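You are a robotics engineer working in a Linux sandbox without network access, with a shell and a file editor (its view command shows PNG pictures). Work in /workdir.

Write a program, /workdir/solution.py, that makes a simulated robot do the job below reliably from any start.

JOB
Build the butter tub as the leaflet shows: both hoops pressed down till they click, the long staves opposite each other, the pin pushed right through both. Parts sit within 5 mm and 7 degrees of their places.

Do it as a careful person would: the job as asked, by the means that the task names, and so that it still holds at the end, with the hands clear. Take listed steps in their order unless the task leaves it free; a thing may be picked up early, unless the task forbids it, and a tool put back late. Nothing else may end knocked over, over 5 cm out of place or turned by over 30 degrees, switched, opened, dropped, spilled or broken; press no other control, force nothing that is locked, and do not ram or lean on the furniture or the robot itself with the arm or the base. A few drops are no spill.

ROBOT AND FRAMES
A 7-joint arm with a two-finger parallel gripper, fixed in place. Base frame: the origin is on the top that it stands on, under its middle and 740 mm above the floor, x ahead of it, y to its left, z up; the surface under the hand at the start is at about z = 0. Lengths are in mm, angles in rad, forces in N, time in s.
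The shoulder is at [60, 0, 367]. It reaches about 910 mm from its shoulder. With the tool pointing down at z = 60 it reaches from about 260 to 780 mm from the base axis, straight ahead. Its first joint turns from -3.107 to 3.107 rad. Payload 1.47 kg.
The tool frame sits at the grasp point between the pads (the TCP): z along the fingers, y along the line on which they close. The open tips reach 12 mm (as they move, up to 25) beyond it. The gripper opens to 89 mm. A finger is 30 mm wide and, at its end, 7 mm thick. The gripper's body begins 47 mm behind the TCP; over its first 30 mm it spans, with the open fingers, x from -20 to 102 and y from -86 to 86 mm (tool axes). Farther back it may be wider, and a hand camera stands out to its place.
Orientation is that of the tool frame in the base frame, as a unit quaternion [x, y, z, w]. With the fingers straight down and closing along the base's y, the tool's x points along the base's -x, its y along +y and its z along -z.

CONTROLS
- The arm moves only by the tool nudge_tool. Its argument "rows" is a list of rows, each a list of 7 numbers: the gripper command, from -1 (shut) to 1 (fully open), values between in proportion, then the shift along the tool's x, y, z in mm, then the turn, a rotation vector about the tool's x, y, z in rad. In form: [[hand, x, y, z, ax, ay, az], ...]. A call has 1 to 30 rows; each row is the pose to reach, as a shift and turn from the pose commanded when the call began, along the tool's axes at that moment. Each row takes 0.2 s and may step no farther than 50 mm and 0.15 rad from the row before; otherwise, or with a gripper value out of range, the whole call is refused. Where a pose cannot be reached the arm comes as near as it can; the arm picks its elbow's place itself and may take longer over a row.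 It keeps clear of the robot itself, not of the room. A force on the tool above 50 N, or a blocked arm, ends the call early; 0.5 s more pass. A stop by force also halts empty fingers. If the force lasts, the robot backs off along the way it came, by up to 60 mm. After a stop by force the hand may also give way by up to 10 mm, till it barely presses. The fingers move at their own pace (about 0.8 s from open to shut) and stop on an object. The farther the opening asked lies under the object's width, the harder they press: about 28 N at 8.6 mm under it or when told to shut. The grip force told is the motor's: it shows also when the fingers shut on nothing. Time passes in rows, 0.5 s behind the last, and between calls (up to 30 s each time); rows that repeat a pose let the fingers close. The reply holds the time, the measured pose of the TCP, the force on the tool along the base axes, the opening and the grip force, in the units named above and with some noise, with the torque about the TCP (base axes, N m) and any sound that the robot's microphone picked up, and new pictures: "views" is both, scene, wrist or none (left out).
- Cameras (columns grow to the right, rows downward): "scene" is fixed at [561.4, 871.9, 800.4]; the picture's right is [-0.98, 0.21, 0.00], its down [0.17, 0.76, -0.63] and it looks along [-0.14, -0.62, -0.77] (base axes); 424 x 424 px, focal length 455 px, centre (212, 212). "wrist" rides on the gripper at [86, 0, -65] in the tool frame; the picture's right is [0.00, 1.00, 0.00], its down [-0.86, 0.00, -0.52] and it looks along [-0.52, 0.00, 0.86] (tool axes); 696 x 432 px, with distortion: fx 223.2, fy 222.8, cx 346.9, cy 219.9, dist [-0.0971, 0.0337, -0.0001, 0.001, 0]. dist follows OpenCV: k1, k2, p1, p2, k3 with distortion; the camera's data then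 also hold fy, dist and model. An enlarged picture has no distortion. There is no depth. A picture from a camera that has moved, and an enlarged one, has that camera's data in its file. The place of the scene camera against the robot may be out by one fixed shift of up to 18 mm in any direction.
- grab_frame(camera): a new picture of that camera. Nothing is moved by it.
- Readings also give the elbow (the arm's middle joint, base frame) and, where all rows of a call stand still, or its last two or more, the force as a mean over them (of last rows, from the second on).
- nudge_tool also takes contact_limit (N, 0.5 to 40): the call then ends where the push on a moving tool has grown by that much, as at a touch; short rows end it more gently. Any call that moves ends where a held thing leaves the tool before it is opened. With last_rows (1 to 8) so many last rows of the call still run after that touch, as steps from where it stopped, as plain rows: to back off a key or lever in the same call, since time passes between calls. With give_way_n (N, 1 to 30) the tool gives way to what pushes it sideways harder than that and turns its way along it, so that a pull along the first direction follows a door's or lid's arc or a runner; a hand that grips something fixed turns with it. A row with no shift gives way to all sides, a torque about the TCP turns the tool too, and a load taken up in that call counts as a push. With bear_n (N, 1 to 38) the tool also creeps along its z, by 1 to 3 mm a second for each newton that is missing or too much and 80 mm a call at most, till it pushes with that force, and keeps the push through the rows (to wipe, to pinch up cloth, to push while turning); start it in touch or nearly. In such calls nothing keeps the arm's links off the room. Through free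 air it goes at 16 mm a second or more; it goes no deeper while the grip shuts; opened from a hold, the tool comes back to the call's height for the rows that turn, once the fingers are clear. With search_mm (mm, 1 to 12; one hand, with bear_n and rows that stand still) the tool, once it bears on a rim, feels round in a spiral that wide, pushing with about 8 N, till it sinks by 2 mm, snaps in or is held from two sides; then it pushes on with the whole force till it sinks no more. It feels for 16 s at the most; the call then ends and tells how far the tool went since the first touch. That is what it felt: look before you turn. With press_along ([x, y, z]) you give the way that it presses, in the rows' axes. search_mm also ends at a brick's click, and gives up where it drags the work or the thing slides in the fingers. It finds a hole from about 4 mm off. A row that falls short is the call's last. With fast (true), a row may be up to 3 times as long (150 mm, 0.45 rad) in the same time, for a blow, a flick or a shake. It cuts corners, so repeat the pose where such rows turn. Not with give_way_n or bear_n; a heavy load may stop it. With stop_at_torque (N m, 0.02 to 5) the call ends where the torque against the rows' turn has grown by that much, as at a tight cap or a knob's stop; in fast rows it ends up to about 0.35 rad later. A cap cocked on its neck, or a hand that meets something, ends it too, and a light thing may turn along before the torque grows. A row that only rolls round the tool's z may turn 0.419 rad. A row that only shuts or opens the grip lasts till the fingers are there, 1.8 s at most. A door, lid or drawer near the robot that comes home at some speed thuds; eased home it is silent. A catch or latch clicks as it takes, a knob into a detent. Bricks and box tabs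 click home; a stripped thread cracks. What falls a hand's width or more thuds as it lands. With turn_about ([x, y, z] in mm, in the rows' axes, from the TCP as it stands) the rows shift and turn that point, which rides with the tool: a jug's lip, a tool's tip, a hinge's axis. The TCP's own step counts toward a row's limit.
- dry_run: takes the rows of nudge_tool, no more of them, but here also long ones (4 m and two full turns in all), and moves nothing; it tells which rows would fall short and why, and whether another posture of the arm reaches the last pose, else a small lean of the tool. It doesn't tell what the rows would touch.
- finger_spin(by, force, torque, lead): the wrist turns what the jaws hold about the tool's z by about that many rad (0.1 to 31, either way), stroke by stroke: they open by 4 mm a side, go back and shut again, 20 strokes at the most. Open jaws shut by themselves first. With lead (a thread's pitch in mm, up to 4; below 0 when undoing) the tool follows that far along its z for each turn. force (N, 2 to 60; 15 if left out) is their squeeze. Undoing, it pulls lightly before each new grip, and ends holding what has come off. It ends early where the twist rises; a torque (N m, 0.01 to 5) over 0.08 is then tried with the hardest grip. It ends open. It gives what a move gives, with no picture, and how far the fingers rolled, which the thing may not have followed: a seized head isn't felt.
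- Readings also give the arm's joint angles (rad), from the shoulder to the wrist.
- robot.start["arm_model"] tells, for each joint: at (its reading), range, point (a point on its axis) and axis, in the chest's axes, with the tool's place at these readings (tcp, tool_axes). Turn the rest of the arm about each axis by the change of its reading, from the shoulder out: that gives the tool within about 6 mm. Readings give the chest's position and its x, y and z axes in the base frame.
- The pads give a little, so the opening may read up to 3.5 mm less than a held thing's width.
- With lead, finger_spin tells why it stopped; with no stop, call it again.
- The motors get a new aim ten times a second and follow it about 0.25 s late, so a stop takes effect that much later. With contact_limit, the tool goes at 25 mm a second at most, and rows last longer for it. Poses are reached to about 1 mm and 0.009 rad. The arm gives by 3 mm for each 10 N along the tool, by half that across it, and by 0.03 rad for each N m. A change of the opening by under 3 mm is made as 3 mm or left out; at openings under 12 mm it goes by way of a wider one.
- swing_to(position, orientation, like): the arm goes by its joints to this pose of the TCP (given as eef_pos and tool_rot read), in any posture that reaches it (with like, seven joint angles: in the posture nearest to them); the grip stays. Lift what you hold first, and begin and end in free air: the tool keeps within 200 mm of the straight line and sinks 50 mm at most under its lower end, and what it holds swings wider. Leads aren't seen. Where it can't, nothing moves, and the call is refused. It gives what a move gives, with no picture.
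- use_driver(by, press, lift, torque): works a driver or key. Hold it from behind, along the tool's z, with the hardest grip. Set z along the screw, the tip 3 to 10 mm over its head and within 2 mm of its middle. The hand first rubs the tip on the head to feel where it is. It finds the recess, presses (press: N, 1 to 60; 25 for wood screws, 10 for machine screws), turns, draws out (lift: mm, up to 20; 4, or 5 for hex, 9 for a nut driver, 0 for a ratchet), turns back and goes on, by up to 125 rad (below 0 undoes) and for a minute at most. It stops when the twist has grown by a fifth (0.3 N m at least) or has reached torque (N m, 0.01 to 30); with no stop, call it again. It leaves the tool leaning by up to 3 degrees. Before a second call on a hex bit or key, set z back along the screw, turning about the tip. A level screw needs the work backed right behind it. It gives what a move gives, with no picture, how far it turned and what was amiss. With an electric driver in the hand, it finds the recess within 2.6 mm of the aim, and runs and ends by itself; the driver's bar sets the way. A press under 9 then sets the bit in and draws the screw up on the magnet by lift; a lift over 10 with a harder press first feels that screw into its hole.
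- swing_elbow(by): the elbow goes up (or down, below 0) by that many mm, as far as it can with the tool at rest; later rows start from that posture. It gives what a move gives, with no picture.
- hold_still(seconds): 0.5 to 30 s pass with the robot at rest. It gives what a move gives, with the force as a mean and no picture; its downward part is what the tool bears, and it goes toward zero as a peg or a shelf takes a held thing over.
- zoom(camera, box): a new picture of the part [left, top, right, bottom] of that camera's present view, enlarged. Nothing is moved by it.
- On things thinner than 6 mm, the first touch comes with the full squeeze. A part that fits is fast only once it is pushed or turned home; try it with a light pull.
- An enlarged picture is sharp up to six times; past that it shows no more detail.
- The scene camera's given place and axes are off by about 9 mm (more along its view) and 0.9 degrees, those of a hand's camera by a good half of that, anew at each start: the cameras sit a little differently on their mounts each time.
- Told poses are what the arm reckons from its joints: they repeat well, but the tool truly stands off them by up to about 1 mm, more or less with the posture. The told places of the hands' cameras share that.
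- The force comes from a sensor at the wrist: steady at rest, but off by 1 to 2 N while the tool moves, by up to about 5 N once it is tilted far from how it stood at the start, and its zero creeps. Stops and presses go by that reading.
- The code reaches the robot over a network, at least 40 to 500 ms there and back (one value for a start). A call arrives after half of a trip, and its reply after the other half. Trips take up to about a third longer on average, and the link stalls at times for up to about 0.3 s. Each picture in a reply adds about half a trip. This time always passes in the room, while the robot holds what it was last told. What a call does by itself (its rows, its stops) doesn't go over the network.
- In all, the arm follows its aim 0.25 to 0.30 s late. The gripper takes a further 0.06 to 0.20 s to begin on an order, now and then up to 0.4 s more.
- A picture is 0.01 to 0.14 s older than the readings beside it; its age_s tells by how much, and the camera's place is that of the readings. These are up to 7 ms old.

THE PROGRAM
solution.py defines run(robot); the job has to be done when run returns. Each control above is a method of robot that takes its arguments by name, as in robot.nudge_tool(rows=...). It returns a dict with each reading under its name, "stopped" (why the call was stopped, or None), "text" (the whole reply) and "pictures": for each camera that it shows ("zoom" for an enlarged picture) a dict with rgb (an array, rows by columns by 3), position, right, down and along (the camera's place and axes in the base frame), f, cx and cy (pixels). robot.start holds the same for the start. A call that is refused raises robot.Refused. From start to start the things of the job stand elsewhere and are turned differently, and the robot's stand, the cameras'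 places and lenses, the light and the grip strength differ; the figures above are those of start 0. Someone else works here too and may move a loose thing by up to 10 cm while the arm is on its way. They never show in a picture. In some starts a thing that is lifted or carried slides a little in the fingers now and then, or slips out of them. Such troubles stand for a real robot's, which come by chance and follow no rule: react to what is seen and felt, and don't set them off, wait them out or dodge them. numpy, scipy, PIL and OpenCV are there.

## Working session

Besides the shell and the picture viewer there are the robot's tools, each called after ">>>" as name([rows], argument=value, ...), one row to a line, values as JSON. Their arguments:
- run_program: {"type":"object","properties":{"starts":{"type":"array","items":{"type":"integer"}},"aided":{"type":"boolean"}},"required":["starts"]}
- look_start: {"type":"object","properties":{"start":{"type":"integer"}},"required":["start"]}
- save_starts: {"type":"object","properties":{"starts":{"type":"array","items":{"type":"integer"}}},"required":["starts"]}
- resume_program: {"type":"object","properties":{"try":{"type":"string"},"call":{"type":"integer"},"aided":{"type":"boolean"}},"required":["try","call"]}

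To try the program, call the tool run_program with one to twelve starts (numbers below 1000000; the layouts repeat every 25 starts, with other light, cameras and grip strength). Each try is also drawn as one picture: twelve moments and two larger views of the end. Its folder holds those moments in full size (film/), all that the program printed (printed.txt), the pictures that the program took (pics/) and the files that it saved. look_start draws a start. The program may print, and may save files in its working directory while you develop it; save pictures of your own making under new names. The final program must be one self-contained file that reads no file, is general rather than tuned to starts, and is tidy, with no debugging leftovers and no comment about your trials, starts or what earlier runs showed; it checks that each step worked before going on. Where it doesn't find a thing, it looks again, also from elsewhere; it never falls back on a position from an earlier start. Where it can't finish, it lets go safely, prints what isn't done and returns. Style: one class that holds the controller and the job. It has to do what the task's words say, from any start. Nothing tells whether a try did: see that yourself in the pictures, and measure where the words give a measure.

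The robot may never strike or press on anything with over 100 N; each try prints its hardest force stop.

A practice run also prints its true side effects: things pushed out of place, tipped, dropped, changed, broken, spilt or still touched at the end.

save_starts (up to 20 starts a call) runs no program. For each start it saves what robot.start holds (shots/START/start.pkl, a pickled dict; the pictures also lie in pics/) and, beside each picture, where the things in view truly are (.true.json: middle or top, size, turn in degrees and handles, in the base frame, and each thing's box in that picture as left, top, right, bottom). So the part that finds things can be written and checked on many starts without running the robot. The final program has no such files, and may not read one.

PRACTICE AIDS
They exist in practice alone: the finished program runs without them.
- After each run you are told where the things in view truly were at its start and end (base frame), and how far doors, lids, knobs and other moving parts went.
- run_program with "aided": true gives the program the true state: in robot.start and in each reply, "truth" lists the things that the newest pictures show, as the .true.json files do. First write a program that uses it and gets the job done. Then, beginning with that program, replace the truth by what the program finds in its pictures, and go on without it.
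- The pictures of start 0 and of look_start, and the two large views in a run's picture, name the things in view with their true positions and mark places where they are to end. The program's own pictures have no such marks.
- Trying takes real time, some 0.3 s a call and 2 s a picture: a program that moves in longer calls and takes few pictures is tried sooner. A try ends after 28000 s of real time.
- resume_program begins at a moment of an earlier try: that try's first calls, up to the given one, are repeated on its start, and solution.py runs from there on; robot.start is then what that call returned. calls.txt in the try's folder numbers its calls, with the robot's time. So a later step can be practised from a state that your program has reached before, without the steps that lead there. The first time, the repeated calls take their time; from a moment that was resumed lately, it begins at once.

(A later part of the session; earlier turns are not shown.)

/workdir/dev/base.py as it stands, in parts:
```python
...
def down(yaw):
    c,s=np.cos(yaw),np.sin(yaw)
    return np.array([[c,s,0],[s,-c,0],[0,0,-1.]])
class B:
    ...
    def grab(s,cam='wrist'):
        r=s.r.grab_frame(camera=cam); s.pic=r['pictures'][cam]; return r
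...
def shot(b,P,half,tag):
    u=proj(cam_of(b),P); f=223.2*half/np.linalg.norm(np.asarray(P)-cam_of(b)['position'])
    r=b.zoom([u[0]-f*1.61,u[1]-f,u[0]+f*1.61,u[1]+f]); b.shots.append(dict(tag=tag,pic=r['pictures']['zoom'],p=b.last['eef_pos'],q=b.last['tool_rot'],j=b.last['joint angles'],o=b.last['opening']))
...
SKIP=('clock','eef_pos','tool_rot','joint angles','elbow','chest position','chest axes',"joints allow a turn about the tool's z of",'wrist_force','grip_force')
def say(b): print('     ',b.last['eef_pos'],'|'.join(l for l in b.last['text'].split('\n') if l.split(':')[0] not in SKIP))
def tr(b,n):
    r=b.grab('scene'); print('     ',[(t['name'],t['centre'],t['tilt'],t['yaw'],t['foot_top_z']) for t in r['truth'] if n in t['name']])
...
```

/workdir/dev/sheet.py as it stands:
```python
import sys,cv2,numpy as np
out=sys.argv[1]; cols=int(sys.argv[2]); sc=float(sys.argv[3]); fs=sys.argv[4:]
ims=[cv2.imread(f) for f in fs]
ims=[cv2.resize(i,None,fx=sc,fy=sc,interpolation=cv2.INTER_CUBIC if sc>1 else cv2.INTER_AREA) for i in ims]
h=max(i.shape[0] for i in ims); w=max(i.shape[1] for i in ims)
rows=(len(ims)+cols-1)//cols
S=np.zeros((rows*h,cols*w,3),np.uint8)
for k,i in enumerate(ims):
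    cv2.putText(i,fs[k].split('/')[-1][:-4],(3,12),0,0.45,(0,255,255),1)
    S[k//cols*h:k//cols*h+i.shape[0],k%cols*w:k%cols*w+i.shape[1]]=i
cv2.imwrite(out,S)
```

View /workdir/dev/a.png

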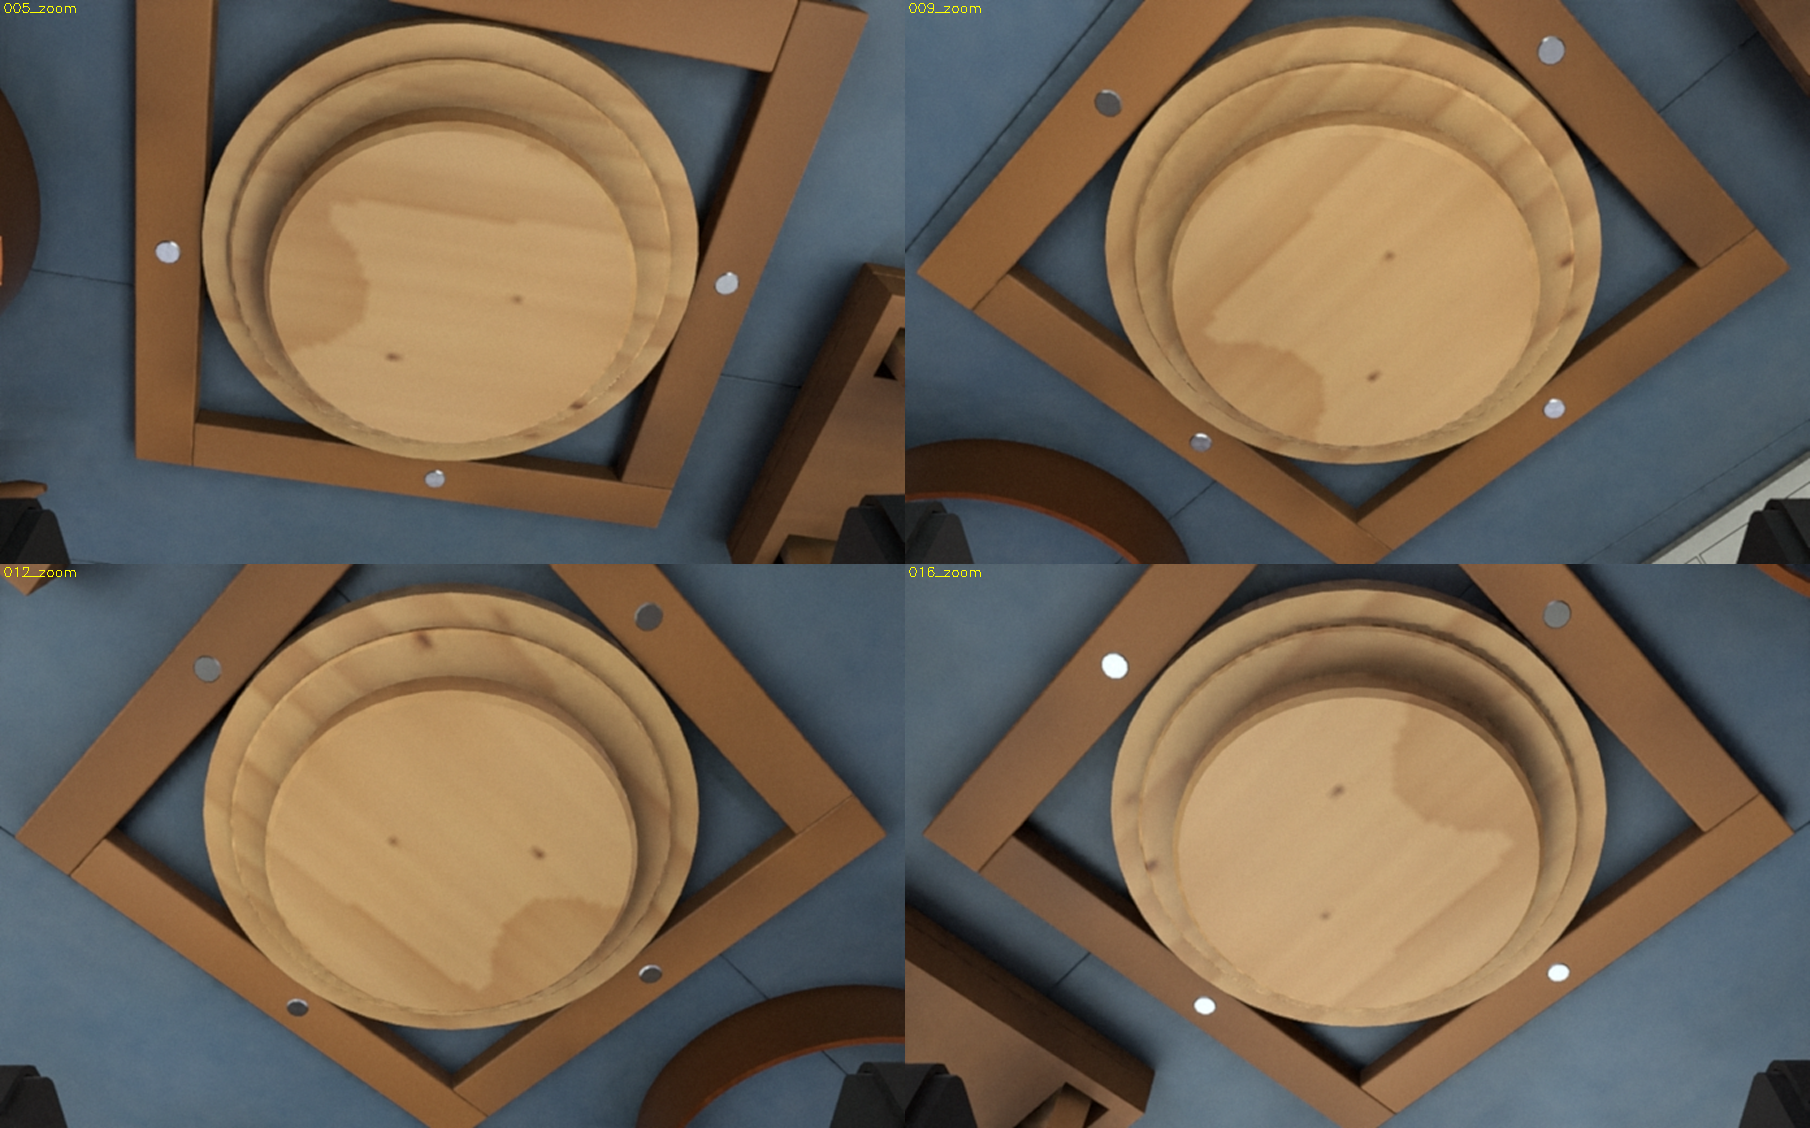

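```bash
cd /workdir && python3 dev/sheet.py dev/a.png 3 1.3 runs/004_start16/pics/00[1-6]_zoom.png
```

```text
(no output)
```

View /workdir/dev/a.png

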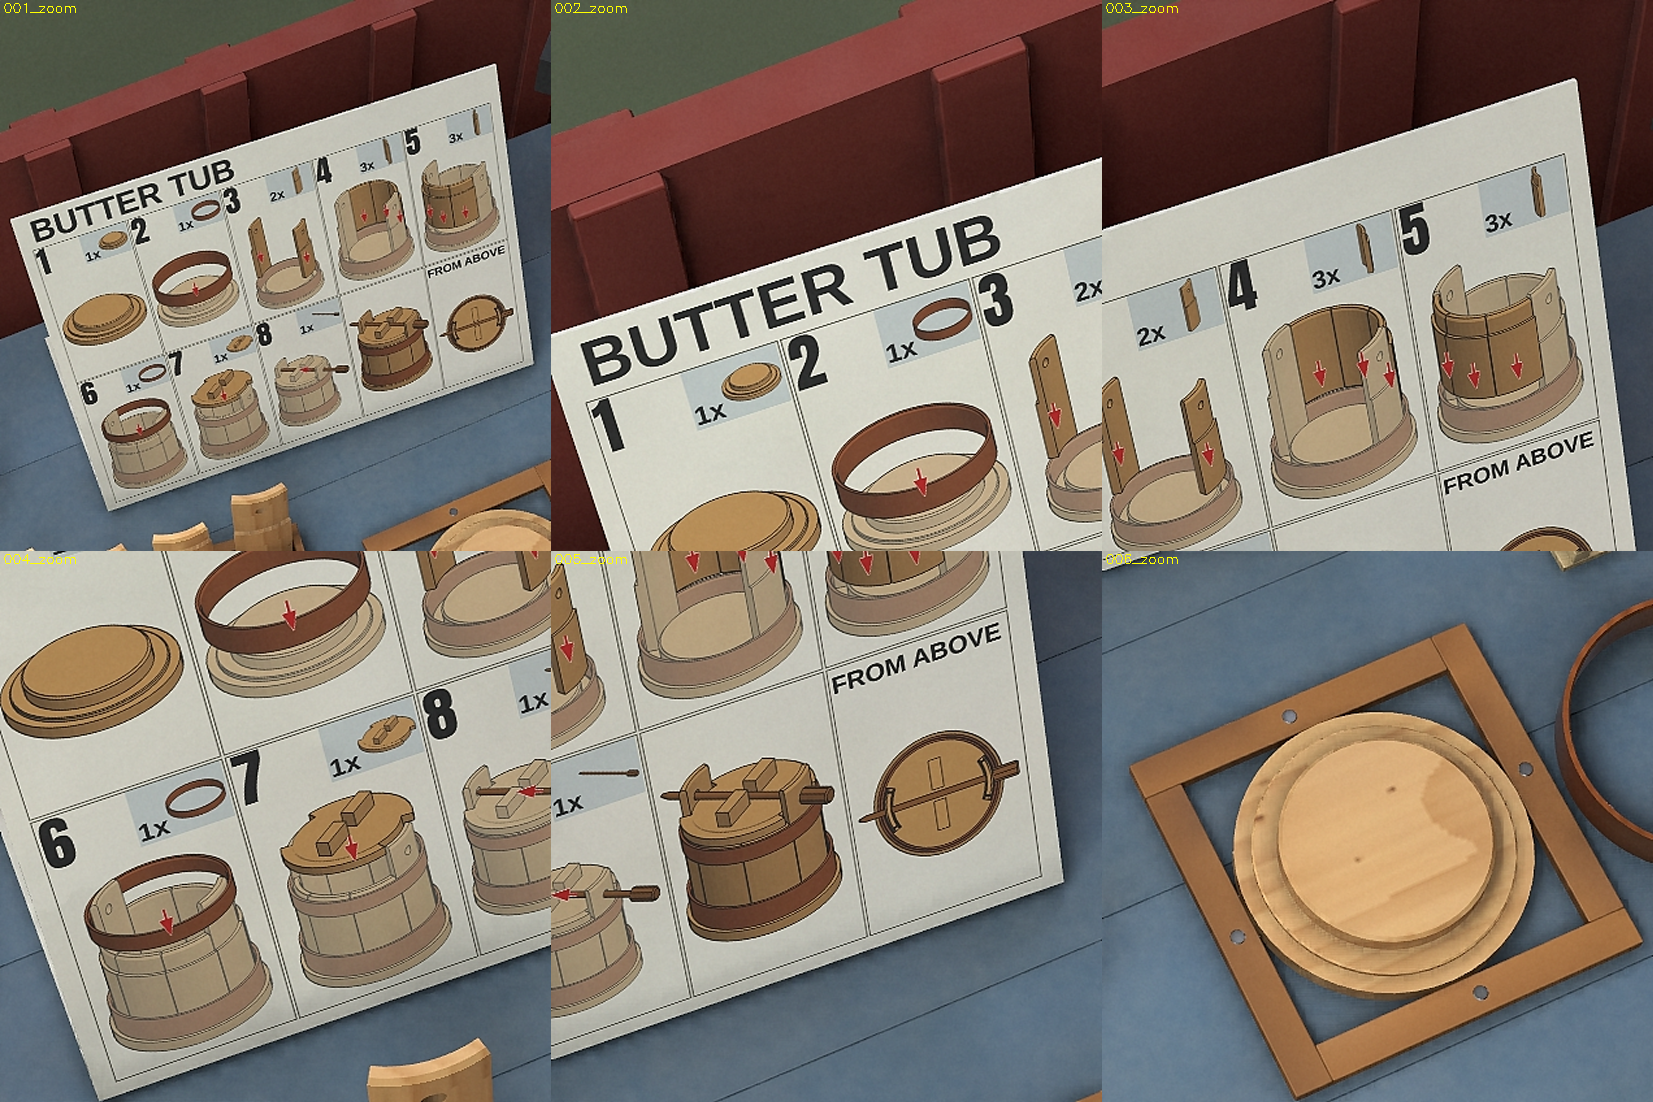

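```bash
cd /workdir && cat > solution.py <<'E'
import sys; sys.path.insert(0,'/workdir/dev')
from base import *
def run(robot):
    b=B(robot); c=np.array([270,230,0.])
    print(b.R)
    b.qgrip(1)
    e=np.array([0,1.,0]) if abs(b.R[1,0])>.7 else np.array([1.,0,0])
    for s in (1,-1):
        p=c+s*e*41
        b.qgo(p+[0,0,100]); b.qgo(p+[0,0,57])
        for z in (55,54,53,52,50,48,46,44,42,40):
            b.qgo(p+[0,0,z],hold=2); say(b)
            if z in(48,40): tr(b,'wide')
        b.grab('wrist')
        b.qgo(p+[0,0,100]); tr(b,'wide')
E
```

```text
(no output)
```

>>> resume_program(try="011_start1", call=34, aided=true)

```text
start 1: the program ran to its end; ended at 91 s after 35 calls; force stops 0; side effects: none; picture: runs/013_start1/film.png
truly, at the start (base frame, mm): long stave middle [397.0, 580.0, 77.0], turned -86.0 degrees; short stave middle [308.0, 573.0, 58.0], turned -86.0 degrees; short stave middle [312.0, 504.0, 58.0], turned -86.0 degrees; short stave middle [317.0, 434.0, 58.0], turned -86.0 degrees; long stave middle [411.0, 370.0, 77.0], turned -86.0 degrees; short stave middle [322.0, 364.0, 58.0], turned -86.0 degrees; short stave middle [402.0, 510.0, 58.0], turned -86.0 degrees; short stave middle [407.0, 440.0, 58.0], turned -86.0 degrees; tub lid middle [168.0, 701.0, 17.0], turned -1.0 degrees; locking pin middle [405.0, -37.0, 22.0], turned -77.0 degrees; wide hoop middle [272.0, 54.0, 14.0], turned -85.0 degrees; narrow hoop middle [205.0, -139.0, 10.0], turned -61.0 degrees; stave stand middle [359.0, 472.0, 11.0], turned -86.0 degrees; tub bottom middle [270.0, 230.0, 15.0], turned -90.0 degrees
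truly, at the end (base frame, mm): long stave middle [397.0, 580.0, 77.0], turned -86.0 degrees; short stave middle [308.0, 573.0, 58.0], turned -86.0 degrees; short stave middle [312.0, 504.0, 58.0], turned -86.0 degrees; short stave middle [317.0, 434.0, 58.0], turned -86.0 degrees; long stave middle [411.0, 370.0, 77.0], turned -86.0 degrees; short stave middle [322.0, 364.0, 58.0], turned -86.0 degrees; short stave middle [402.0, 510.0, 58.0], turned -86.0 degrees; short stave middle [407.0, 440.0, 58.0], turned -86.0 degrees; tub lid middle [168.0, 701.0, 17.0], turned -1.0 degrees; locking pin middle [405.0, -37.0, 22.0], turned -77.0 degrees; wide hoop middle [271.0, 231.0, 27.0], turned -85.0 degrees; narrow hoop middle [205.0, -139.0, 10.0], turned -61.0 degrees; tub bottom middle [271.0, 231.0, 15.0], turned -90.0 degrees; pin rest middle [404.0, -33.0, 12.0], turned -77.0 degrees; tub leaflet middle [565.0, 291.0, 133.0], turned -92.0 degrees; stave stand middle [359.0, 472.0, 11.0], turned -86.0 degrees
[[ 0.003 -1.     0.003]
 [-1.    -0.003  0.   ]
 [ 0.    -0.003 -1.   ]]
      [270.7, 271.0, 55.5] mean force: [0.23, -0.08, 0.12]|moment: [0.02, 0.01, 0.0]|opening: 88.7
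      [270.9, 271.1, 54.4] mean force: [0.06, -0.06, -0.04]|moment: [0.03, -0.01, 0.01]|opening: 88.7
      [270.8, 271.1, 53.4] mean force: [0.08, -0.2, 0.12]|moment: [0.04, -0.01, 0.01]|opening: 88.7
      [270.8, 271.2, 53.0] mean force: [-0.05, -0.58, 2.35]|moment: [0.09, 0.03, 0.0]|opening: 88.7
      [270.8, 271.6, 52.4] mean force: [-0.81, -1.12, 6.55]|moment: [0.09, 0.03, -0.01]|opening: 89.1
      [270.9, 271.8, 52.1] mean force: [-1.78, -2.93, 11.1]|moment: [0.14, 0.06, 0.0]|opening: 89.1
      [('wide hoop', [270.0, 231.0, 27.0], 1, -85.0, [12.0, 43.0])]
      [271.0, 271.9, 52.0] mean force: [-1.72, -4.13, 16.15]|moment: [0.21, 0.12, 0.02]|opening: 89.1
      [271.1, 272.0, 51.9] mean force: [-2.35, -5.02, 19.41]|moment: [0.22, 0.16, 0.02]|opening: 89.1
      [271.3, 272.1, 51.7] mean force: [-3.49, -6.61, 24.89]|moment: [0.27, 0.2, 0.02]|opening: 89.1
      [271.6, 272.4, 51.5] mean force: [-4.6, -8.12, 30.47]|moment: [0.29, 0.25, 0.02]|opening: 89.1
      [('wide hoop', [271.0, 232.0, 27.0], 1, -85.0, [12.0, 42.0])]
      [('wide hoop', [271.0, 231.0, 27.0], 0, -85.0, [13.0, 41.0])]
      [270.5, 189.8, 55.2] mean force: [0.1, -0.2, 0.22]|moment: [0.05, 0.03, 0.01]|opening: 88.7
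      [270.6, 189.7, 54.1] mean force: [0.23, -0.15, 0.26]|moment: [0.02, 0.03, 0.02]|opening: 88.7
      [270.5, 189.7, 53.1] mean force: [0.12, -0.38, 0.65]|moment: [0.03, 0.03, 0.02]|opening: 88.7
      [270.6, 189.8, 53.0] mean force: [-0.2, -0.68, 2.9]|moment: [0.0, 0.05, 0.03]|opening: 88.7
      [270.9, 189.6, 52.4] mean force: [-0.88, -2.07, 7.49]|moment: [-0.05, 0.11, 0.04]|opening: 89.1
      [271.0, 189.5, 52.0] mean force: [-1.77, -2.56, 11.68]|moment: [-0.1, 0.1, 0.05]|opening: 89.1
      [('wide hoop', [271.0, 231.0, 27.0], 1, -85.0, [12.0, 42.0])]
      [271.0, 189.6, 51.9] mean force: [-1.84, -2.92, 17.68]|moment: [-0.15, 0.18, 0.06]|opening: 89.1
      [271.2, 189.6, 51.9] mean force: [-2.47, -3.51, 21.25]|moment: [-0.21, 0.18, 0.06]|opening: 89.1
      [271.3, 189.6, 51.8] mean force: [-3.5, -4.58, 27.41]|moment: [-0.31, 0.22, 0.07]|opening: 89.1
      [271.6, 189.7, 51.6] mean force: [-4.38, -5.59, 33.25]|moment: [-0.37, 0.25, 0.07]|opening: 89.1
      [('wide hoop', [271.0, 231.0, 27.0], 1, -85.0, [12.0, 42.0])]
      [('wide hoop', [271.0, 231.0, 27.0], 0, -85.0, [13.0, 41.0])]
```

```bash
cd /workdir && cat >> dev/base.py <<'E'
KNOWN=SKIP+('mean force','moment','opening')
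class Log:
    def __init__(s,r): s.r=r; s.start=r.start; s.Refused=r.Refused
    def __getattr__(s,n):
        f=getattr(s.r,n)
        def g(**k):
            o=f(**k); x=[l for l in o['text'].split('\n') if l.split(':')[0] not in KNOWN and l.strip()]
            if x and n not in('grab_frame','zoom') or any('sound' in l or 'click' in l for l in x): builtins.print('  !!',n,x)
            return o
        return g
E
cat > solution.py <<'E'
import sys; sys.path.insert(0,'/workdir/dev')
from base import *
def run(robot):
    b=B(Log(robot)); c=np.array([270,230,0.])
    R=down(-np.pi/2)
    b.qgrip(-.6)
    p=c+[70,0,0]
    b.qgo(p+[0,0,70],R); b.qgo(p+[0,0,44]); b.qgrip(-1); say(b)
    b.qgo(p+[0,0,50],hold=3); say(b); tr(b,'o')
    b.qgo(p+[0,0,44],hold=3); say(b)
    for z in (42,40): b.qgo(p+[0,0,z],hold=3); say(b)
    F=p+[0,0,13]; P=p+[0,0,40]
    for a in (.01,.02,.03,.04,.05,.06,.08,.10):
        Q=Ro.from_rotvec([0,-a,0]).as_matrix()
        b.qgo(F+Q@(P-F)-[0,0,a*50],Q@R,hold=3); say(b); tr(b,'wide')
    b.qgo(p+[0,0,44],R,hold=3); say(b)
    b.qgo(p+[0,0,50],hold=3); say(b); tr(b,'o')
E
```

```text
(no output)
```

>>> resume_program(try="011_start1", call=34, aided=true)

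```text
start 1: the program ran to its end; ended at 81 s after 28 calls; force stops 0; side effects: bt hoop low is still touched; picture: runs/014_start1/film.png
truly, at the start (base frame, mm): long stave middle [397.0, 580.0, 77.0], turned -86.0 degrees; short stave middle [308.0, 573.0, 58.0], turned -86.0 degrees; short stave middle [312.0, 504.0, 58.0], turned -86.0 degrees; short stave middle [317.0, 434.0, 58.0], turned -86.0 degrees; long stave middle [411.0, 370.0, 77.0], turned -86.0 degrees; short stave middle [322.0, 364.0, 58.0], turned -86.0 degrees; short stave middle [402.0, 510.0, 58.0], turned -86.0 degrees; short stave middle [407.0, 440.0, 58.0], turned -86.0 degrees; tub lid middle [168.0, 701.0, 17.0], turned -1.0 degrees; locking pin middle [405.0, -37.0, 22.0], turned -77.0 degrees; wide hoop middle [272.0, 54.0, 14.0], turned -85.0 degrees; narrow hoop middle [205.0, -139.0, 10.0], turned -61.0 degrees; stave stand middle [359.0, 472.0, 11.0], turned -86.0 degrees; tub bottom middle [270.0, 230.0, 15.0], turned -90.0 degrees
truly, at the end (base frame, mm): long stave middle [397.0, 580.0, 77.0], turned -86.0 degrees; short stave middle [308.0, 573.0, 58.0], turned -86.0 degrees; short stave middle [312.0, 504.0, 58.0], turned -86.0 degrees; short stave middle [317.0, 434.0, 58.0], turned -86.0 degrees; long stave middle [411.0, 370.0, 77.0], turned -86.0 degrees; short stave middle [322.0, 364.0, 58.0], turned -86.0 degrees; short stave middle [402.0, 510.0, 58.0], turned -86.0 degrees; short stave middle [407.0, 440.0, 58.0], turned -86.0 degrees; tub lid middle [168.0, 701.0, 17.0], turned -1.0 degrees; wide hoop middle [270.0, 230.0, 31.0], turned -85.0 degrees; narrow hoop middle [205.0, -139.0, 10.0], turned -61.0 degrees; tub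 bottom middle [271.0, 231.0, 15.0], turned -90.0 degrees; tub leaflet middle [565.0, 291.0, 133.0], turned -92.0 degrees; stave stand middle [359.0, 472.0, 11.0], turned -86.0 degrees; pin rest middle [404.0, -33.0, 12.0], turned -77.0 degrees
-0.74, -0.79, 4.62]|moment: [0.03, 0.04, 0.02]|opening: 6.1
      [341.3, 230.4, 45.7] mean force: [-1.0, -1.39, 9.25]|moment: [0.04, 0.16, 0.05]|opening: 6.1
      [341.5, 230.6, 45.2] mean force: [-2.22, -2.21, 14.89]|moment: [-0.01, 0.32, 0.07]|opening: 6.1
      [341.4, 230.6, 45.2] mean force: [-2.47, -3.57, 16.09]|moment: [0.07, 0.37, 0.16]|opening: 6.1
      [('wide hoop', [272.0, 230.0, 27.0], 1, -85.0, [12.0, 42.0])]
      [341.4, 230.8, 45.2] mean force: [-2.45, -3.63, 16.07]|moment: [0.06, 0.39, 0.11]|opening: 6.1
      [('wide hoop', [272.0, 230.0, 27.0], 1, -85.0, [12.0, 42.0])]
      [341.2, 230.8, 45.5] mean force: [-1.7, -3.08, 17.96]|moment: [0.07, 0.55, 0.1]|opening: 6.1
      [('wide hoop', [272.0, 230.0, 27.0], 1, -85.0, [13.0, 42.0])]
      [341.0, 231.0, 45.6] mean force: [-1.72, -3.72, 20.82]|moment: [0.06, 0.72, 0.11]|opening: 6.5
      [('wide hoop', [272.0, 230.0, 27.0], 0, -85.0, [13.0, 42.0])]
      [340.9, 230.9, 46.0] mean force: [-1.4, -3.67, 20.75]|moment: [0.1, 0.73, 0.2]|opening: 6.5
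      [('wide hoop', [272.0, 231.0, 27.0], 0, -85.0, [13.0, 41.0])]
      [340.9, 231.0, 46.0] mean force: [-1.99, -4.03, 22.94]|moment: [0.07, 0.75, 0.18]|opening: 6.5
      [('wide hoop', [272.0, 231.0, 27.0], 0, -85.0, [13.0, 41.0])]
      [340.7, 231.1, 46.2] mean force: [-2.8, -4.53, 25.52]|moment: [0.01, 0.94, 0.25]|opening: 6.8
      [('wide hoop', [272.0, 231.0, 27.0], 0, -85.0, [13.0, 41.0])]
      [340.5, 231.3, 46.8] mean force: [-1.43, -4.58, 27.42]|moment: [-0.04, 1.1, 0.29]|opening: 7.1
      [('wide hoop', [272.0, 231.0, 27.0], 0, -85.0, [13.0, 42.0])]
      [341.2, 231.2, 46.0] mean force: [-0.64, 0.06, 5.17]|moment: [0.02, 0.04, 0.03]|opening: 6.1
      [340.1, 230.4, 49.8] mean force: [0.04, -0.28, -0.99]|moment: [0.02, -0.09, 0.0]|opening: 6.1
      [('long stave', [397.0, 580.0, 77.0], 0, -86.0, [8.0, 146.0]), ('short stave', [308.0, 573.0, 58.0], 0, -86.0, [8.0, 108.0]), ('short stave', [312.0, 504.0, 58.0], 0, -86.0, [8.0, 108.0]), ('short stave', [317.0, 434.0, 58.0], 0, -86.0, [8.0, 108.0]), ('long stave', [411.0, 370.0, 77.0], 0, -86.0, [8.0, 146.0]), ('short stave', [322.0, 364.0, 58.0], 0, -86.0, [8.0, 108.0]), ('short stave', [402.0, 510.0, 58.0], 0, -86.0, [8.0, 108.0]), ('short stave', [407.0, 440.0, 58.0], 0, -86.0, [8.0, 108.0]), ('wide hoop', [270.0, 230.0, 31.0], 0, -85.0, [17.0, 45.0]), ('narrow hoop', [205.0, -139.0, 10.0], 0, -61.0, [0.0, 19.0]), ('tub bottom', [271.0, 231.0, 15.0], 0, -90.0, [0.0, 30.0])]
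```

```bash
cd /workdir && head -8 runs/014_start1/printed.txt | cut -c1-200; sed -i 's/print(.     .,\[(t\[.name.\],t\[.centre.\]/print("     ",[(t["name"],t["centre"]/' dev/base.py; cat > solution.py <<'E'
import sys; sys.path.insert(0,'/workdir/dev')
from base import *
def run(robot):
    b=B(Log(robot)); c=np.array([270,230,0.])
    R=down(-np.pi/2)
    b.qgrip(-.6)
    p=c+[70,0,0]
    b.qgo(p+[0,0,70],R); b.qgo(p+[0,0,41]); b.qgrip(-1); say(b)
    F=p+[0,0,13]; P=p+[0,0,41]
    for a,d in ((.02,2),(.04,4),(.06,6),(.08,8),(.10,10),(.12,12),(.14,13),(.16,14),(.18,15),(.2,16)):
        Q=Ro.from_rotvec([0,-a,0]).as_matrix()
        b.qgo(F+Q@(P-F)-[0,0,d],Q@R,hold=3); say(b); tr(b,'wide')
    b.qgo(p+[0,0,41],R,hold=3); say(b)
    b.qgo(p+[0,0,47],hold=3); say(b); tr(b,'wide')
E
```

```text
      [340.1, 230.6, 46.5] mean force: [-2.75, -0.85, 9.19]|moment: [0.04, 0.2, 0.03]|opening: 6.1
      [340.7, 230.0, 49.5] mean force: [-0.03, -0.19, -1.14]|moment: [0.04, -0.1, 0.01]|opening: 6.1
      [('long stave', [397.0, 580.0, 77.0], 0, -86.0, [8.0, 146.0]), ('short stave', [308.0, 573.0, 58.0], 0, -86.0, [8.0, 108.0]), ('short stave', [312.0, 504.0, 58.0], 0, -86.0, [8.0, 108.0]), ('sho
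      [341.1, 230.2, 46.2] mean force: [-0.74, -0.79, 4.62]|moment: [0.03, 0.04, 0.02]|opening: 6.1
      [341.3, 230.4, 45.7] mean force: [-1.0, -1.39, 9.25]|moment: [0.04, 0.16, 0.05]|opening: 6.1
      [341.5, 230.6, 45.2] mean force: [-2.22, -2.21, 14.89]|moment: [-0.01, 0.32, 0.07]|opening: 6.1
      [341.4, 230.6, 45.2] mean force: [-2.47, -3.57, 16.09]|moment: [0.07, 0.37, 0.16]|opening: 6.1
      [('wide hoop', [272.0, 230.0, 27.0], 1, -85.0, [12.0, 42.0])]
```

>>> resume_program(try="011_start1", call=34, aided=true)

```text
start 1: the program ran to its end; ended at 77 s after 27 calls; force stops 4, the hardest at 71 N; side effects: bt hoop low is still touched; picture: runs/015_start1/film.png
truly, at the start (base frame, mm): long stave middle [397.0, 580.0, 77.0], turned -86.0 degrees; short stave middle [308.0, 573.0, 58.0], turned -86.0 degrees; short stave middle [312.0, 504.0, 58.0], turned -86.0 degrees; short stave middle [317.0, 434.0, 58.0], turned -86.0 degrees; long stave middle [411.0, 370.0, 77.0], turned -86.0 degrees; short stave middle [322.0, 364.0, 58.0], turned -86.0 degrees; short stave middle [402.0, 510.0, 58.0], turned -86.0 degrees; short stave middle [407.0, 440.0, 58.0], turned -86.0 degrees; tub lid middle [168.0, 701.0, 17.0], turned -1.0 degrees; locking pin middle [405.0, -37.0, 22.0], turned -77.0 degrees; wide hoop middle [272.0, 54.0, 14.0], turned -85.0 degrees; narrow hoop middle [205.0, -139.0, 10.0], turned -61.0 degrees; stave stand middle [359.0, 472.0, 11.0], turned -86.0 degrees; tub bottom middle [270.0, 230.0, 15.0], turned -90.0 degrees
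truly, at the end (base frame, mm): long stave middle [397.0, 580.0, 77.0], turned -86.0 degrees; short stave middle [308.0, 573.0, 58.0], turned -86.0 degrees; short stave middle [312.0, 504.0, 58.0], turned -86.0 degrees; short stave middle [317.0, 434.0, 58.0], turned -86.0 degrees; long stave middle [411.0, 370.0, 77.0], turned -86.0 degrees; short stave middle [322.0, 364.0, 58.0], turned -86.0 degrees; short stave middle [402.0, 510.0, 58.0], turned -86.0 degrees; short stave middle [407.0, 440.0, 58.0], turned -86.0 degrees; tub lid middle [168.0, 701.0, 17.0], turned -1.0 degrees; wide hoop middle [271.0, 231.0, 27.0], turned -85.0 degrees; narrow hoop middle [205.0, -139.0, 10.0], turned -61.0 degrees; tub bottom middle [271.0, 231.0, 15.0], turned -90.0 degrees; tub leaflet middle [565.0, 291.0, 133.0], turned -92.0 degrees; stave stand middle [359.0, 472.0, 11.0], turned -86.0 degrees; pin rest middle [404.0, -33.0, 12.0], turned -77.0 degrees
, 0.65, 0.11]|opening: 6.5|stops so far: 1, the hardest at 50 N
      [('wide hoop', [272.0, 230.0, 27.0], 1, -85.0, [12.0, 42.0])]
      [340.6, 230.7, 46.0] mean force: [-3.45, -5.08, 28.14]|moment: [0.05, 0.9, 0.13]|opening: 6.5|stops so far: 1, the hardest at 50 N
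      [('wide hoop', [272.0, 230.0, 27.0], 0, -84.0, [13.0, 42.0])]
      [340.4, 230.9, 46.2] mean force: [-3.49, -5.8, 32.69]|moment: [0.04, 1.02, 0.24]|opening: 6.8|stops so far: 1, the hardest at 50 N
      [('wide hoop', [272.0, 231.0, 27.0], 0, -84.0, [13.0, 42.0])]
      [340.5, 231.2, 46.4] mean force: [-3.72, -7.55, 37.72]|moment: [-0.14, 1.23, 0.3]|opening: 7.1|stops so far: 1, the hardest at 50 N
      [('wide hoop', [272.0, 231.0, 27.0], 0, -84.0, [13.0, 42.0])]
      [340.4, 231.4, 46.6] mean force: [-5.55, -7.57, 44.58]|moment: [-0.14, 1.43, 0.32]|opening: 7.1|stops so far: 1, the hardest at 50 N
      [('wide hoop', [272.0, 231.0, 27.0], 0, -84.0, [13.0, 42.0])]
      [340.1, 231.5, 46.9] mean force: [-3.88, -9.39, 47.47]|moment: [-0.18, 1.48, 0.26]|opening: 7.5|stops so far: 1, the hardest at 50 N
      [('wide hoop', [272.0, 231.0, 28.0], 0, -84.0, [13.0, 42.0])]
      [339.0, 231.6, 48.3] moment: [0.01, 0.58, 0.02]|opening: 7.1|stops so far: 2, the hardest at 52 N|stopped in row 2: the force on the tool passed its limit at 52 N (the readings are from after the stop); the commanded pose is now the measured one
      [('wide hoop', [271.0, 231.0, 28.0], 1, -84.0, [13.0, 43.0])]
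      [338.4, 231.9, 49.5] mean force: [-5.42, -14.83, 55.8]|moment: [-0.01, 0.55, 0.07]|opening: 7.1|stops so far: 3, the hardest at 57 N|stopped in row 3: the force on the tool passed its limit at 57 N (the readings are from after the stop); the commanded pose is now the measured one
      [('wide hoop', [271.0, 231.0, 28.0], 1, -84.0, [12.0, 45.0])]
      [338.0, 231.9, 50.0] moment: [0.02, 0.49, 0.06]|opening: 7.5|stops so far: 4, the hardest at 71 N|stopped in row 2: the force on the tool passed its limit at 71 N (the readings are from after the stop); the commanded pose is now the measured one
      [('wide hoop', [271.0, 231.0, 29.0], 2, -84.0, [11.0, 46.0])]
      [341.3, 231.9, 45.8] mean force: [-3.52, -1.61, 16.29]|moment: [-0.02, 0.43, 0.19]|opening: 6.1|stops so far: 4, the hardest at 71 N
      [340.8, 230.4, 46.5] mean force: [-0.66, 0.55, 3.61]|moment: [0.09, 0.12, 0.02]|opening: 6.1|stops so far: 4, the hardest at 71 N
      [('wide hoop', [271.0, 231.0, 27.0], 0, -85.0, [13.0, 41.0])]
```

```bash
cd /workdir && cat > solution.py <<'E'
import sys; sys.path.insert(0,'/workdir/dev')
from base import *
def run(robot):
    b=B(Log(robot)); c=np.array([270,230,0.])
    R=down(-np.pi/2)
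    b.qgrip(-.6)
    p=c+[70,0,0]
    b.qgo(p+[0,0,70],R); b.qgo(p+[0,0,51]); b.qgrip(-1); say(b)
    F=p+[0,0,13]; P=p+[0,0,51]
    for a,d in ((.02,2),(.04,4),(.06,6),(.08,8),(.10,10),(.12,11),(.14,12),(.16,13),(.18,14)):
        Q=Ro.from_rotvec([0,-a,0]).as_matrix()
        b.qgo(F+Q@(P-F)-[0,0,d],Q@R,hold=3); say(b); tr(b,'wide')
        if b.last['wrist_force'][2]>38: break
    b.qgo(p+[0,0,51],R,hold=3); say(b)
    b.qgo(p+[0,0,57],hold=3); say(b); tr(b,'wide')
E
```

```text
(no output)
```

>>> resume_program(try="011_start1", call=34, aided=true)

```text
start 1: the program ran to its end; ended at 76 s after 25 calls; force stops 0; side effects: bt hoop low is still touched; picture: runs/016_start1/film.png
truly, at the start (base frame, mm): long stave middle [397.0, 580.0, 77.0], turned -86.0 degrees; short stave middle [308.0, 573.0, 58.0], turned -86.0 degrees; short stave middle [312.0, 504.0, 58.0], turned -86.0 degrees; short stave middle [317.0, 434.0, 58.0], turned -86.0 degrees; long stave middle [411.0, 370.0, 77.0], turned -86.0 degrees; short stave middle [322.0, 364.0, 58.0], turned -86.0 degrees; short stave middle [402.0, 510.0, 58.0], turned -86.0 degrees; short stave middle [407.0, 440.0, 58.0], turned -86.0 degrees; tub lid middle [168.0, 701.0, 17.0], turned -1.0 degrees; locking pin middle [405.0, -37.0, 22.0], turned -77.0 degrees; wide hoop middle [272.0, 54.0, 14.0], turned -85.0 degrees; narrow hoop middle [205.0, -139.0, 10.0], turned -61.0 degrees; stave stand middle [359.0, 472.0, 11.0], turned -86.0 degrees; tub bottom middle [270.0, 230.0, 15.0], turned -90.0 degrees
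truly, at the end (base frame, mm): long stave middle [397.0, 580.0, 77.0], turned -86.0 degrees; short stave middle [308.0, 573.0, 58.0], turned -86.0 degrees; short stave middle [312.0, 504.0, 58.0], turned -86.0 degrees; short stave middle [317.0, 434.0, 58.0], turned -86.0 degrees; long stave middle [411.0, 370.0, 77.0], turned -86.0 degrees; short stave middle [322.0, 364.0, 58.0], turned -86.0 degrees; short stave middle [402.0, 510.0, 58.0], turned -86.0 degrees; short stave middle [407.0, 440.0, 58.0], turned -86.0 degrees; tub lid middle [168.0, 701.0, 17.0], turned -1.0 degrees; wide hoop middle [271.0, 230.0, 35.0], turned -84.0 degrees; narrow hoop middle [205.0, -139.0, 10.0], turned -61.0 degrees; tub bottom middle [270.0, 229.0, 15.0], turned -90.0 degrees; tub leaflet middle [565.0, 291.0, 133.0], turned -92.0 degrees; stave stand middle [359.0, 472.0, 11.0], turned -86.0 degrees; pin rest middle [404.0, -33.0, 12.0], turned -77.0 degrees
      [340.1, 230.1, 50.3] mean force: [-0.15, 0.08, 0.32]|moment: [0.06, 0.02, 0.0]|opening: 6.1
      [340.0, 230.3, 50.1] mean force: [-0.75, -0.17, 2.14]|moment: [0.04, 0.12, 0.02]|opening: 6.1
      [('wide hoop', [271.0, 229.0, 27.0], 0, -84.0, [13.0, 41.0])]
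      [339.7, 230.3, 49.8] mean force: [0.36, -0.11, 7.37]|moment: [0.0, 0.24, 0.02]|opening: 6.1
      [('wide hoop', [271.0, 230.0, 27.0], 0, -84.0, [13.0, 41.0])]
      [339.1, 230.8, 49.3] mean force: [0.14, -1.96, 11.21]|moment: [0.03, 0.4, 0.08]|opening: 6.5
      [('wide hoop', [271.0, 230.0, 27.0], 0, -83.0, [13.0, 42.0])]
      [339.1, 230.8, 48.5] mean force: [-0.09, -2.09, 15.14]|moment: [0.01, 0.41, 0.11]|opening: 6.8
      [('wide hoop', [271.0, 230.0, 27.0], 1, -83.0, [12.0, 42.0])]
      [338.7, 230.9, 48.3] mean force: [0.64, -4.19, 18.18]|moment: [0.01, 0.39, 0.11]|opening: 7.1
      [('wide hoop', [271.0, 230.0, 27.0], 1, -83.0, [12.0, 42.0])]
      [338.4, 230.9, 48.5] mean force: [-0.19, -5.11, 21.01]|moment: [0.09, 0.4, 0.24]|opening: 7.5
      [('wide hoop', [271.0, 230.0, 27.0], 1, -83.0, [12.0, 42.0])]
      [338.1, 231.1, 48.6] mean force: [1.18, -5.14, 23.06]|moment: [0.09, 0.62, 0.23]|opening: 7.5
      [('wide hoop', [271.0, 230.0, 27.0], 1, -83.0, [12.0, 42.0])]
      [338.0, 231.3, 48.8] mean force: [0.67, -5.99, 28.42]|moment: [0.03, 0.76, 0.23]|opening: 7.5
      [('wide hoop', [271.0, 231.0, 27.0], 1, -83.0, [12.0, 42.0])]
      [337.6, 231.7, 49.1] mean force: [1.62, -6.45, 30.35]|moment: [0.08, 0.8, 0.4]|opening: 8.2
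      [('wide hoop', [271.0, 231.0, 27.0], 0, -83.0, [13.0, 42.0])]
      [339.9, 230.4, 50.9] mean force: [-0.13, -0.37, 0.21]|moment: [0.06, -0.08, 0.02]|opening: 6.1
      [340.1, 230.3, 57.1] mean force: [-0.09, -0.25, -0.96]|moment: [0.03, -0.09, 0.0]|opening: 6.1
      [('wide hoop', [271.0, 230.0, 35.0], 0, -84.0, [21.0, 49.0])]
```

```bash
cd /workdir && cat > solution.py <<'E'
import sys; sys.path.insert(0,'/workdir/dev')
from base import *
def run(robot):
    b=B(Log(robot)); c=np.array([270,230,0.])
    R=down(-np.pi/2)
    b.qgo(c+[70,0,120],R)
    b.qgo(c+[0,-20,120],R)
    P=c+[0,-72,13]
    for z in (80,70):
        b.qgo(c+[0,-90,z],R); shot(b,P,12,'a')
    b.qgo(c+[0,-90,100],R)
    R2=down(-np.pi/2)@Ro.from_rotvec([0,-.5,0]).as_matrix()
    b.qgo(c+[0,-110,90],R2); b.grab();  shot(b,P,12,'a')
    b.qgo(c+[0,-120,50],R2); b.grab();  shot(b,P,12,'a');shot(b,P,30,'a')
E
```

```text
(no output)
```

>>> resume_program(try="011_start1", call=34, aided=true)

```text
start 1: the program ran to its end; ended at 62 s after 14 calls; force stops 0; side effects: none; picture: runs/017_start1/film.png
truly, at the start (base frame, mm): long stave middle [397.0, 580.0, 77.0], turned -86.0 degrees; short stave middle [308.0, 573.0, 58.0], turned -86.0 degrees; short stave middle [312.0, 504.0, 58.0], turned -86.0 degrees; short stave middle [317.0, 434.0, 58.0], turned -86.0 degrees; long stave middle [411.0, 370.0, 77.0], turned -86.0 degrees; short stave middle [322.0, 364.0, 58.0], turned -86.0 degrees; short stave middle [402.0, 510.0, 58.0], turned -86.0 degrees; short stave middle [407.0, 440.0, 58.0], turned -86.0 degrees; tub lid middle [168.0, 701.0, 17.0], turned -1.0 degrees; locking pin middle [405.0, -37.0, 22.0], turned -77.0 degrees; wide hoop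 middle [272.0, 54.0, 14.0], turned -85.0 degrees; narrow hoop middle [205.0, -139.0, 10.0], turned -61.0 degrees; stave stand middle [359.0, 472.0, 11.0], turned -86.0 degrees; tub bottom middle [270.0, 230.0, 15.0], turned -90.0 degrees
truly, at the end (base frame, mm): long stave middle [397.0, 580.0, 77.0], turned -86.0 degrees; short stave middle [308.0, 573.0, 58.0], turned -86.0 degrees; short stave middle [312.0, 504.0, 58.0], turned -86.0 degrees; short stave middle [317.0, 434.0, 58.0], turned -86.0 degrees; long stave middle [411.0, 370.0, 77.0], turned -86.0 degrees; short stave middle [322.0, 364.0, 58.0], turned -86.0 degrees; short stave middle [402.0, 510.0, 58.0], turned -86.0 degrees; short stave middle [407.0, 440.0, 58.0], turned -86.0 degrees; tub lid middle [168.0, 701.0, 17.0], turned -1.0 degrees; locking pin middle [405.0, -37.0, 22.0], turned -77.0 degrees; wide hoop middle [270.0, 230.0, 27.0], turned -85.0 degrees; narrow hoop middle [205.0, -139.0, 10.0], turned -61.0 degrees; tub bottom middle [270.0, 230.0, 15.0], turned -90.0 degrees; pin rest middle [404.0, -33.0, 12.0], turned -77.0 degrees; tub leaflet middle [565.0, 291.0, 133.0], turned -92.0 degrees; stave stand middle [359.0, 472.0, 11.0], turned -86.0 degrees
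```

```bash
cd /workdir && ls runs/017_start1/pics; python3 dev/sheet.py dev/a.png 2 1.0 $(ls runs/017_start1/pics/*zoom.png | tail -5) $(ls runs/017_start1/pics/*wrist.png | tail -1)
```

```text
048_zoom.json
048_zoom.png
050_zoom.json
050_zoom.png
054_wrist.json
054_wrist.png
055_zoom.json
055_zoom.png
057_wrist.json
057_wrist.png
058_zoom.json
058_zoom.png
059_zoom.json
059_zoom.png
```

View /workdir/dev/a.png

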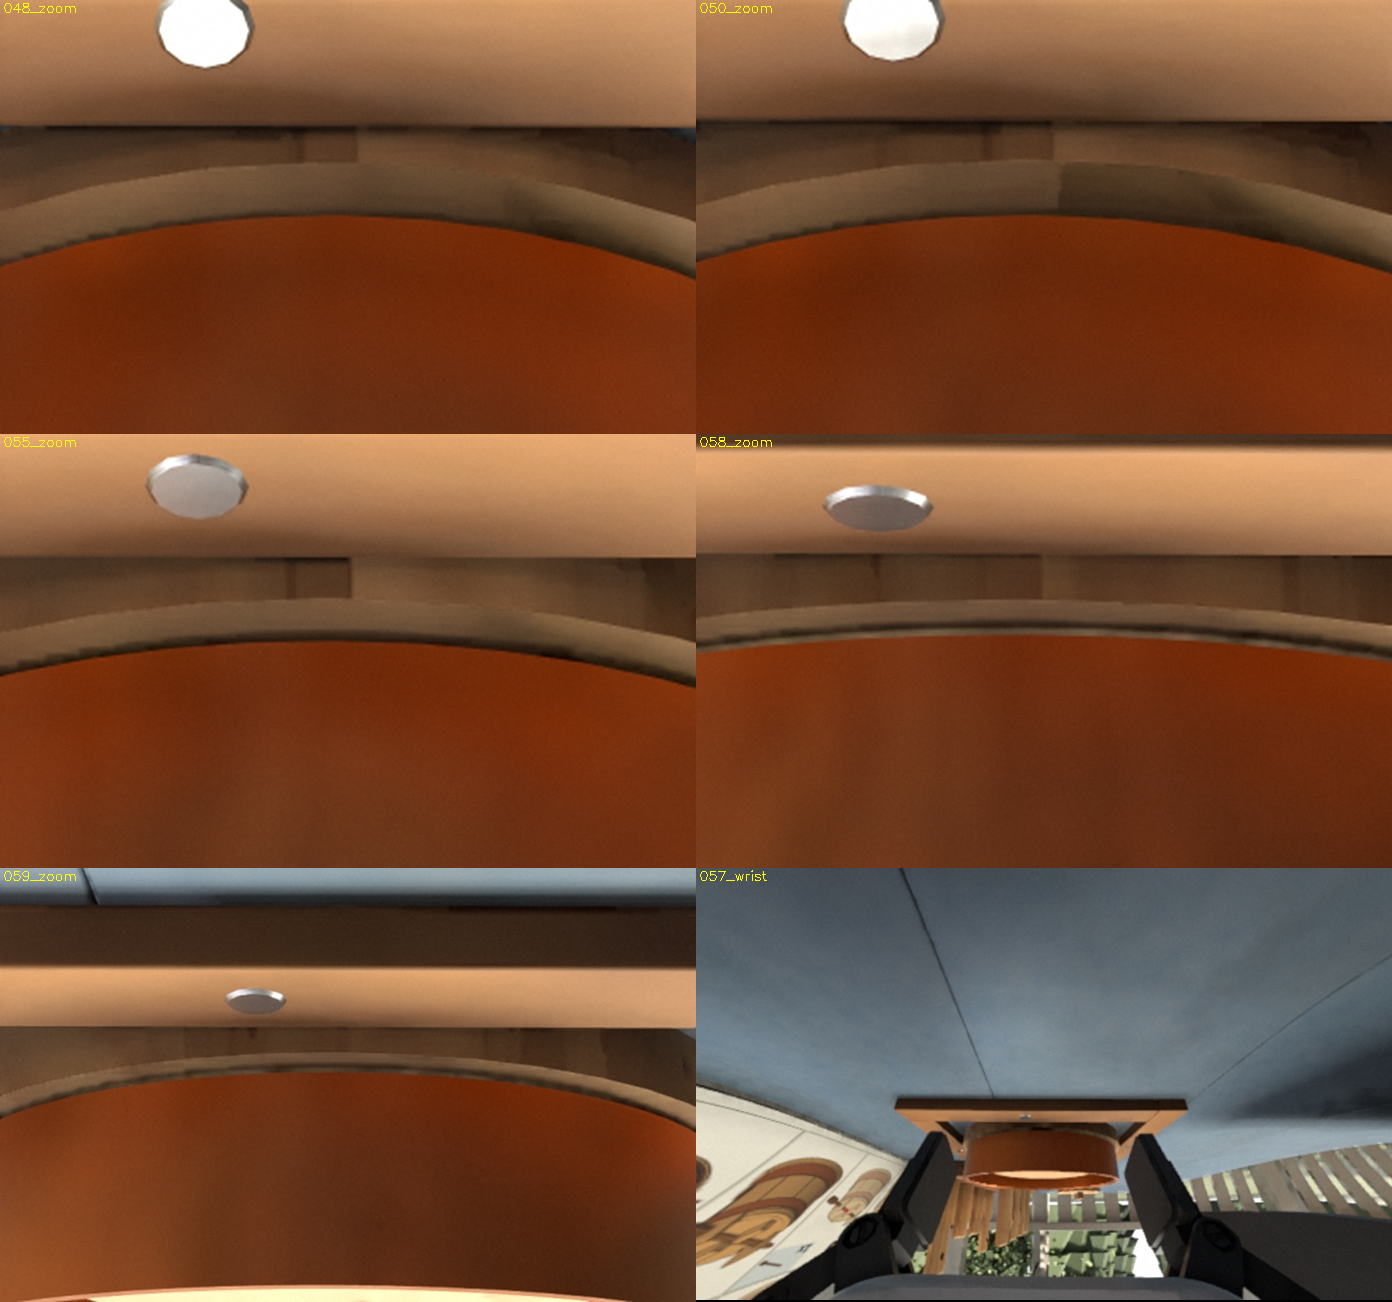

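```bash
cd /workdir && cat > solution.py <<'E'
import sys; sys.path.insert(0,'/workdir/dev')
from base import *
def run(robot):
    b=B(Log(robot)); c=np.array([270,230,0.])
    R=down(-np.pi/2)
    b.qgrip(1)
    e=np.array([0,1.,0])
    for s,hx in ((1,0),(-1,.5)):
        p=c+s*e*33-[.7,0,0]
        b.qgo(p+[0,0,100],R); b.qgo(p+[0,0,57])
        for z in (53,51,49,47,45,43,41,39,37,36,35):
            b.qgo(p+[0,0,z]-s*e*hx*max(0,50-z),hold=2); say(b)
            if z in(47,41): tr(b,'wide')
            if np.linalg.norm(b.last['wrist_force'])>42: break
        tr(b,'wide');b.grab('wrist')
        b.qgo(p+[0,0,100]); tr(b,'wide')
E
```

```text
(no output)
```

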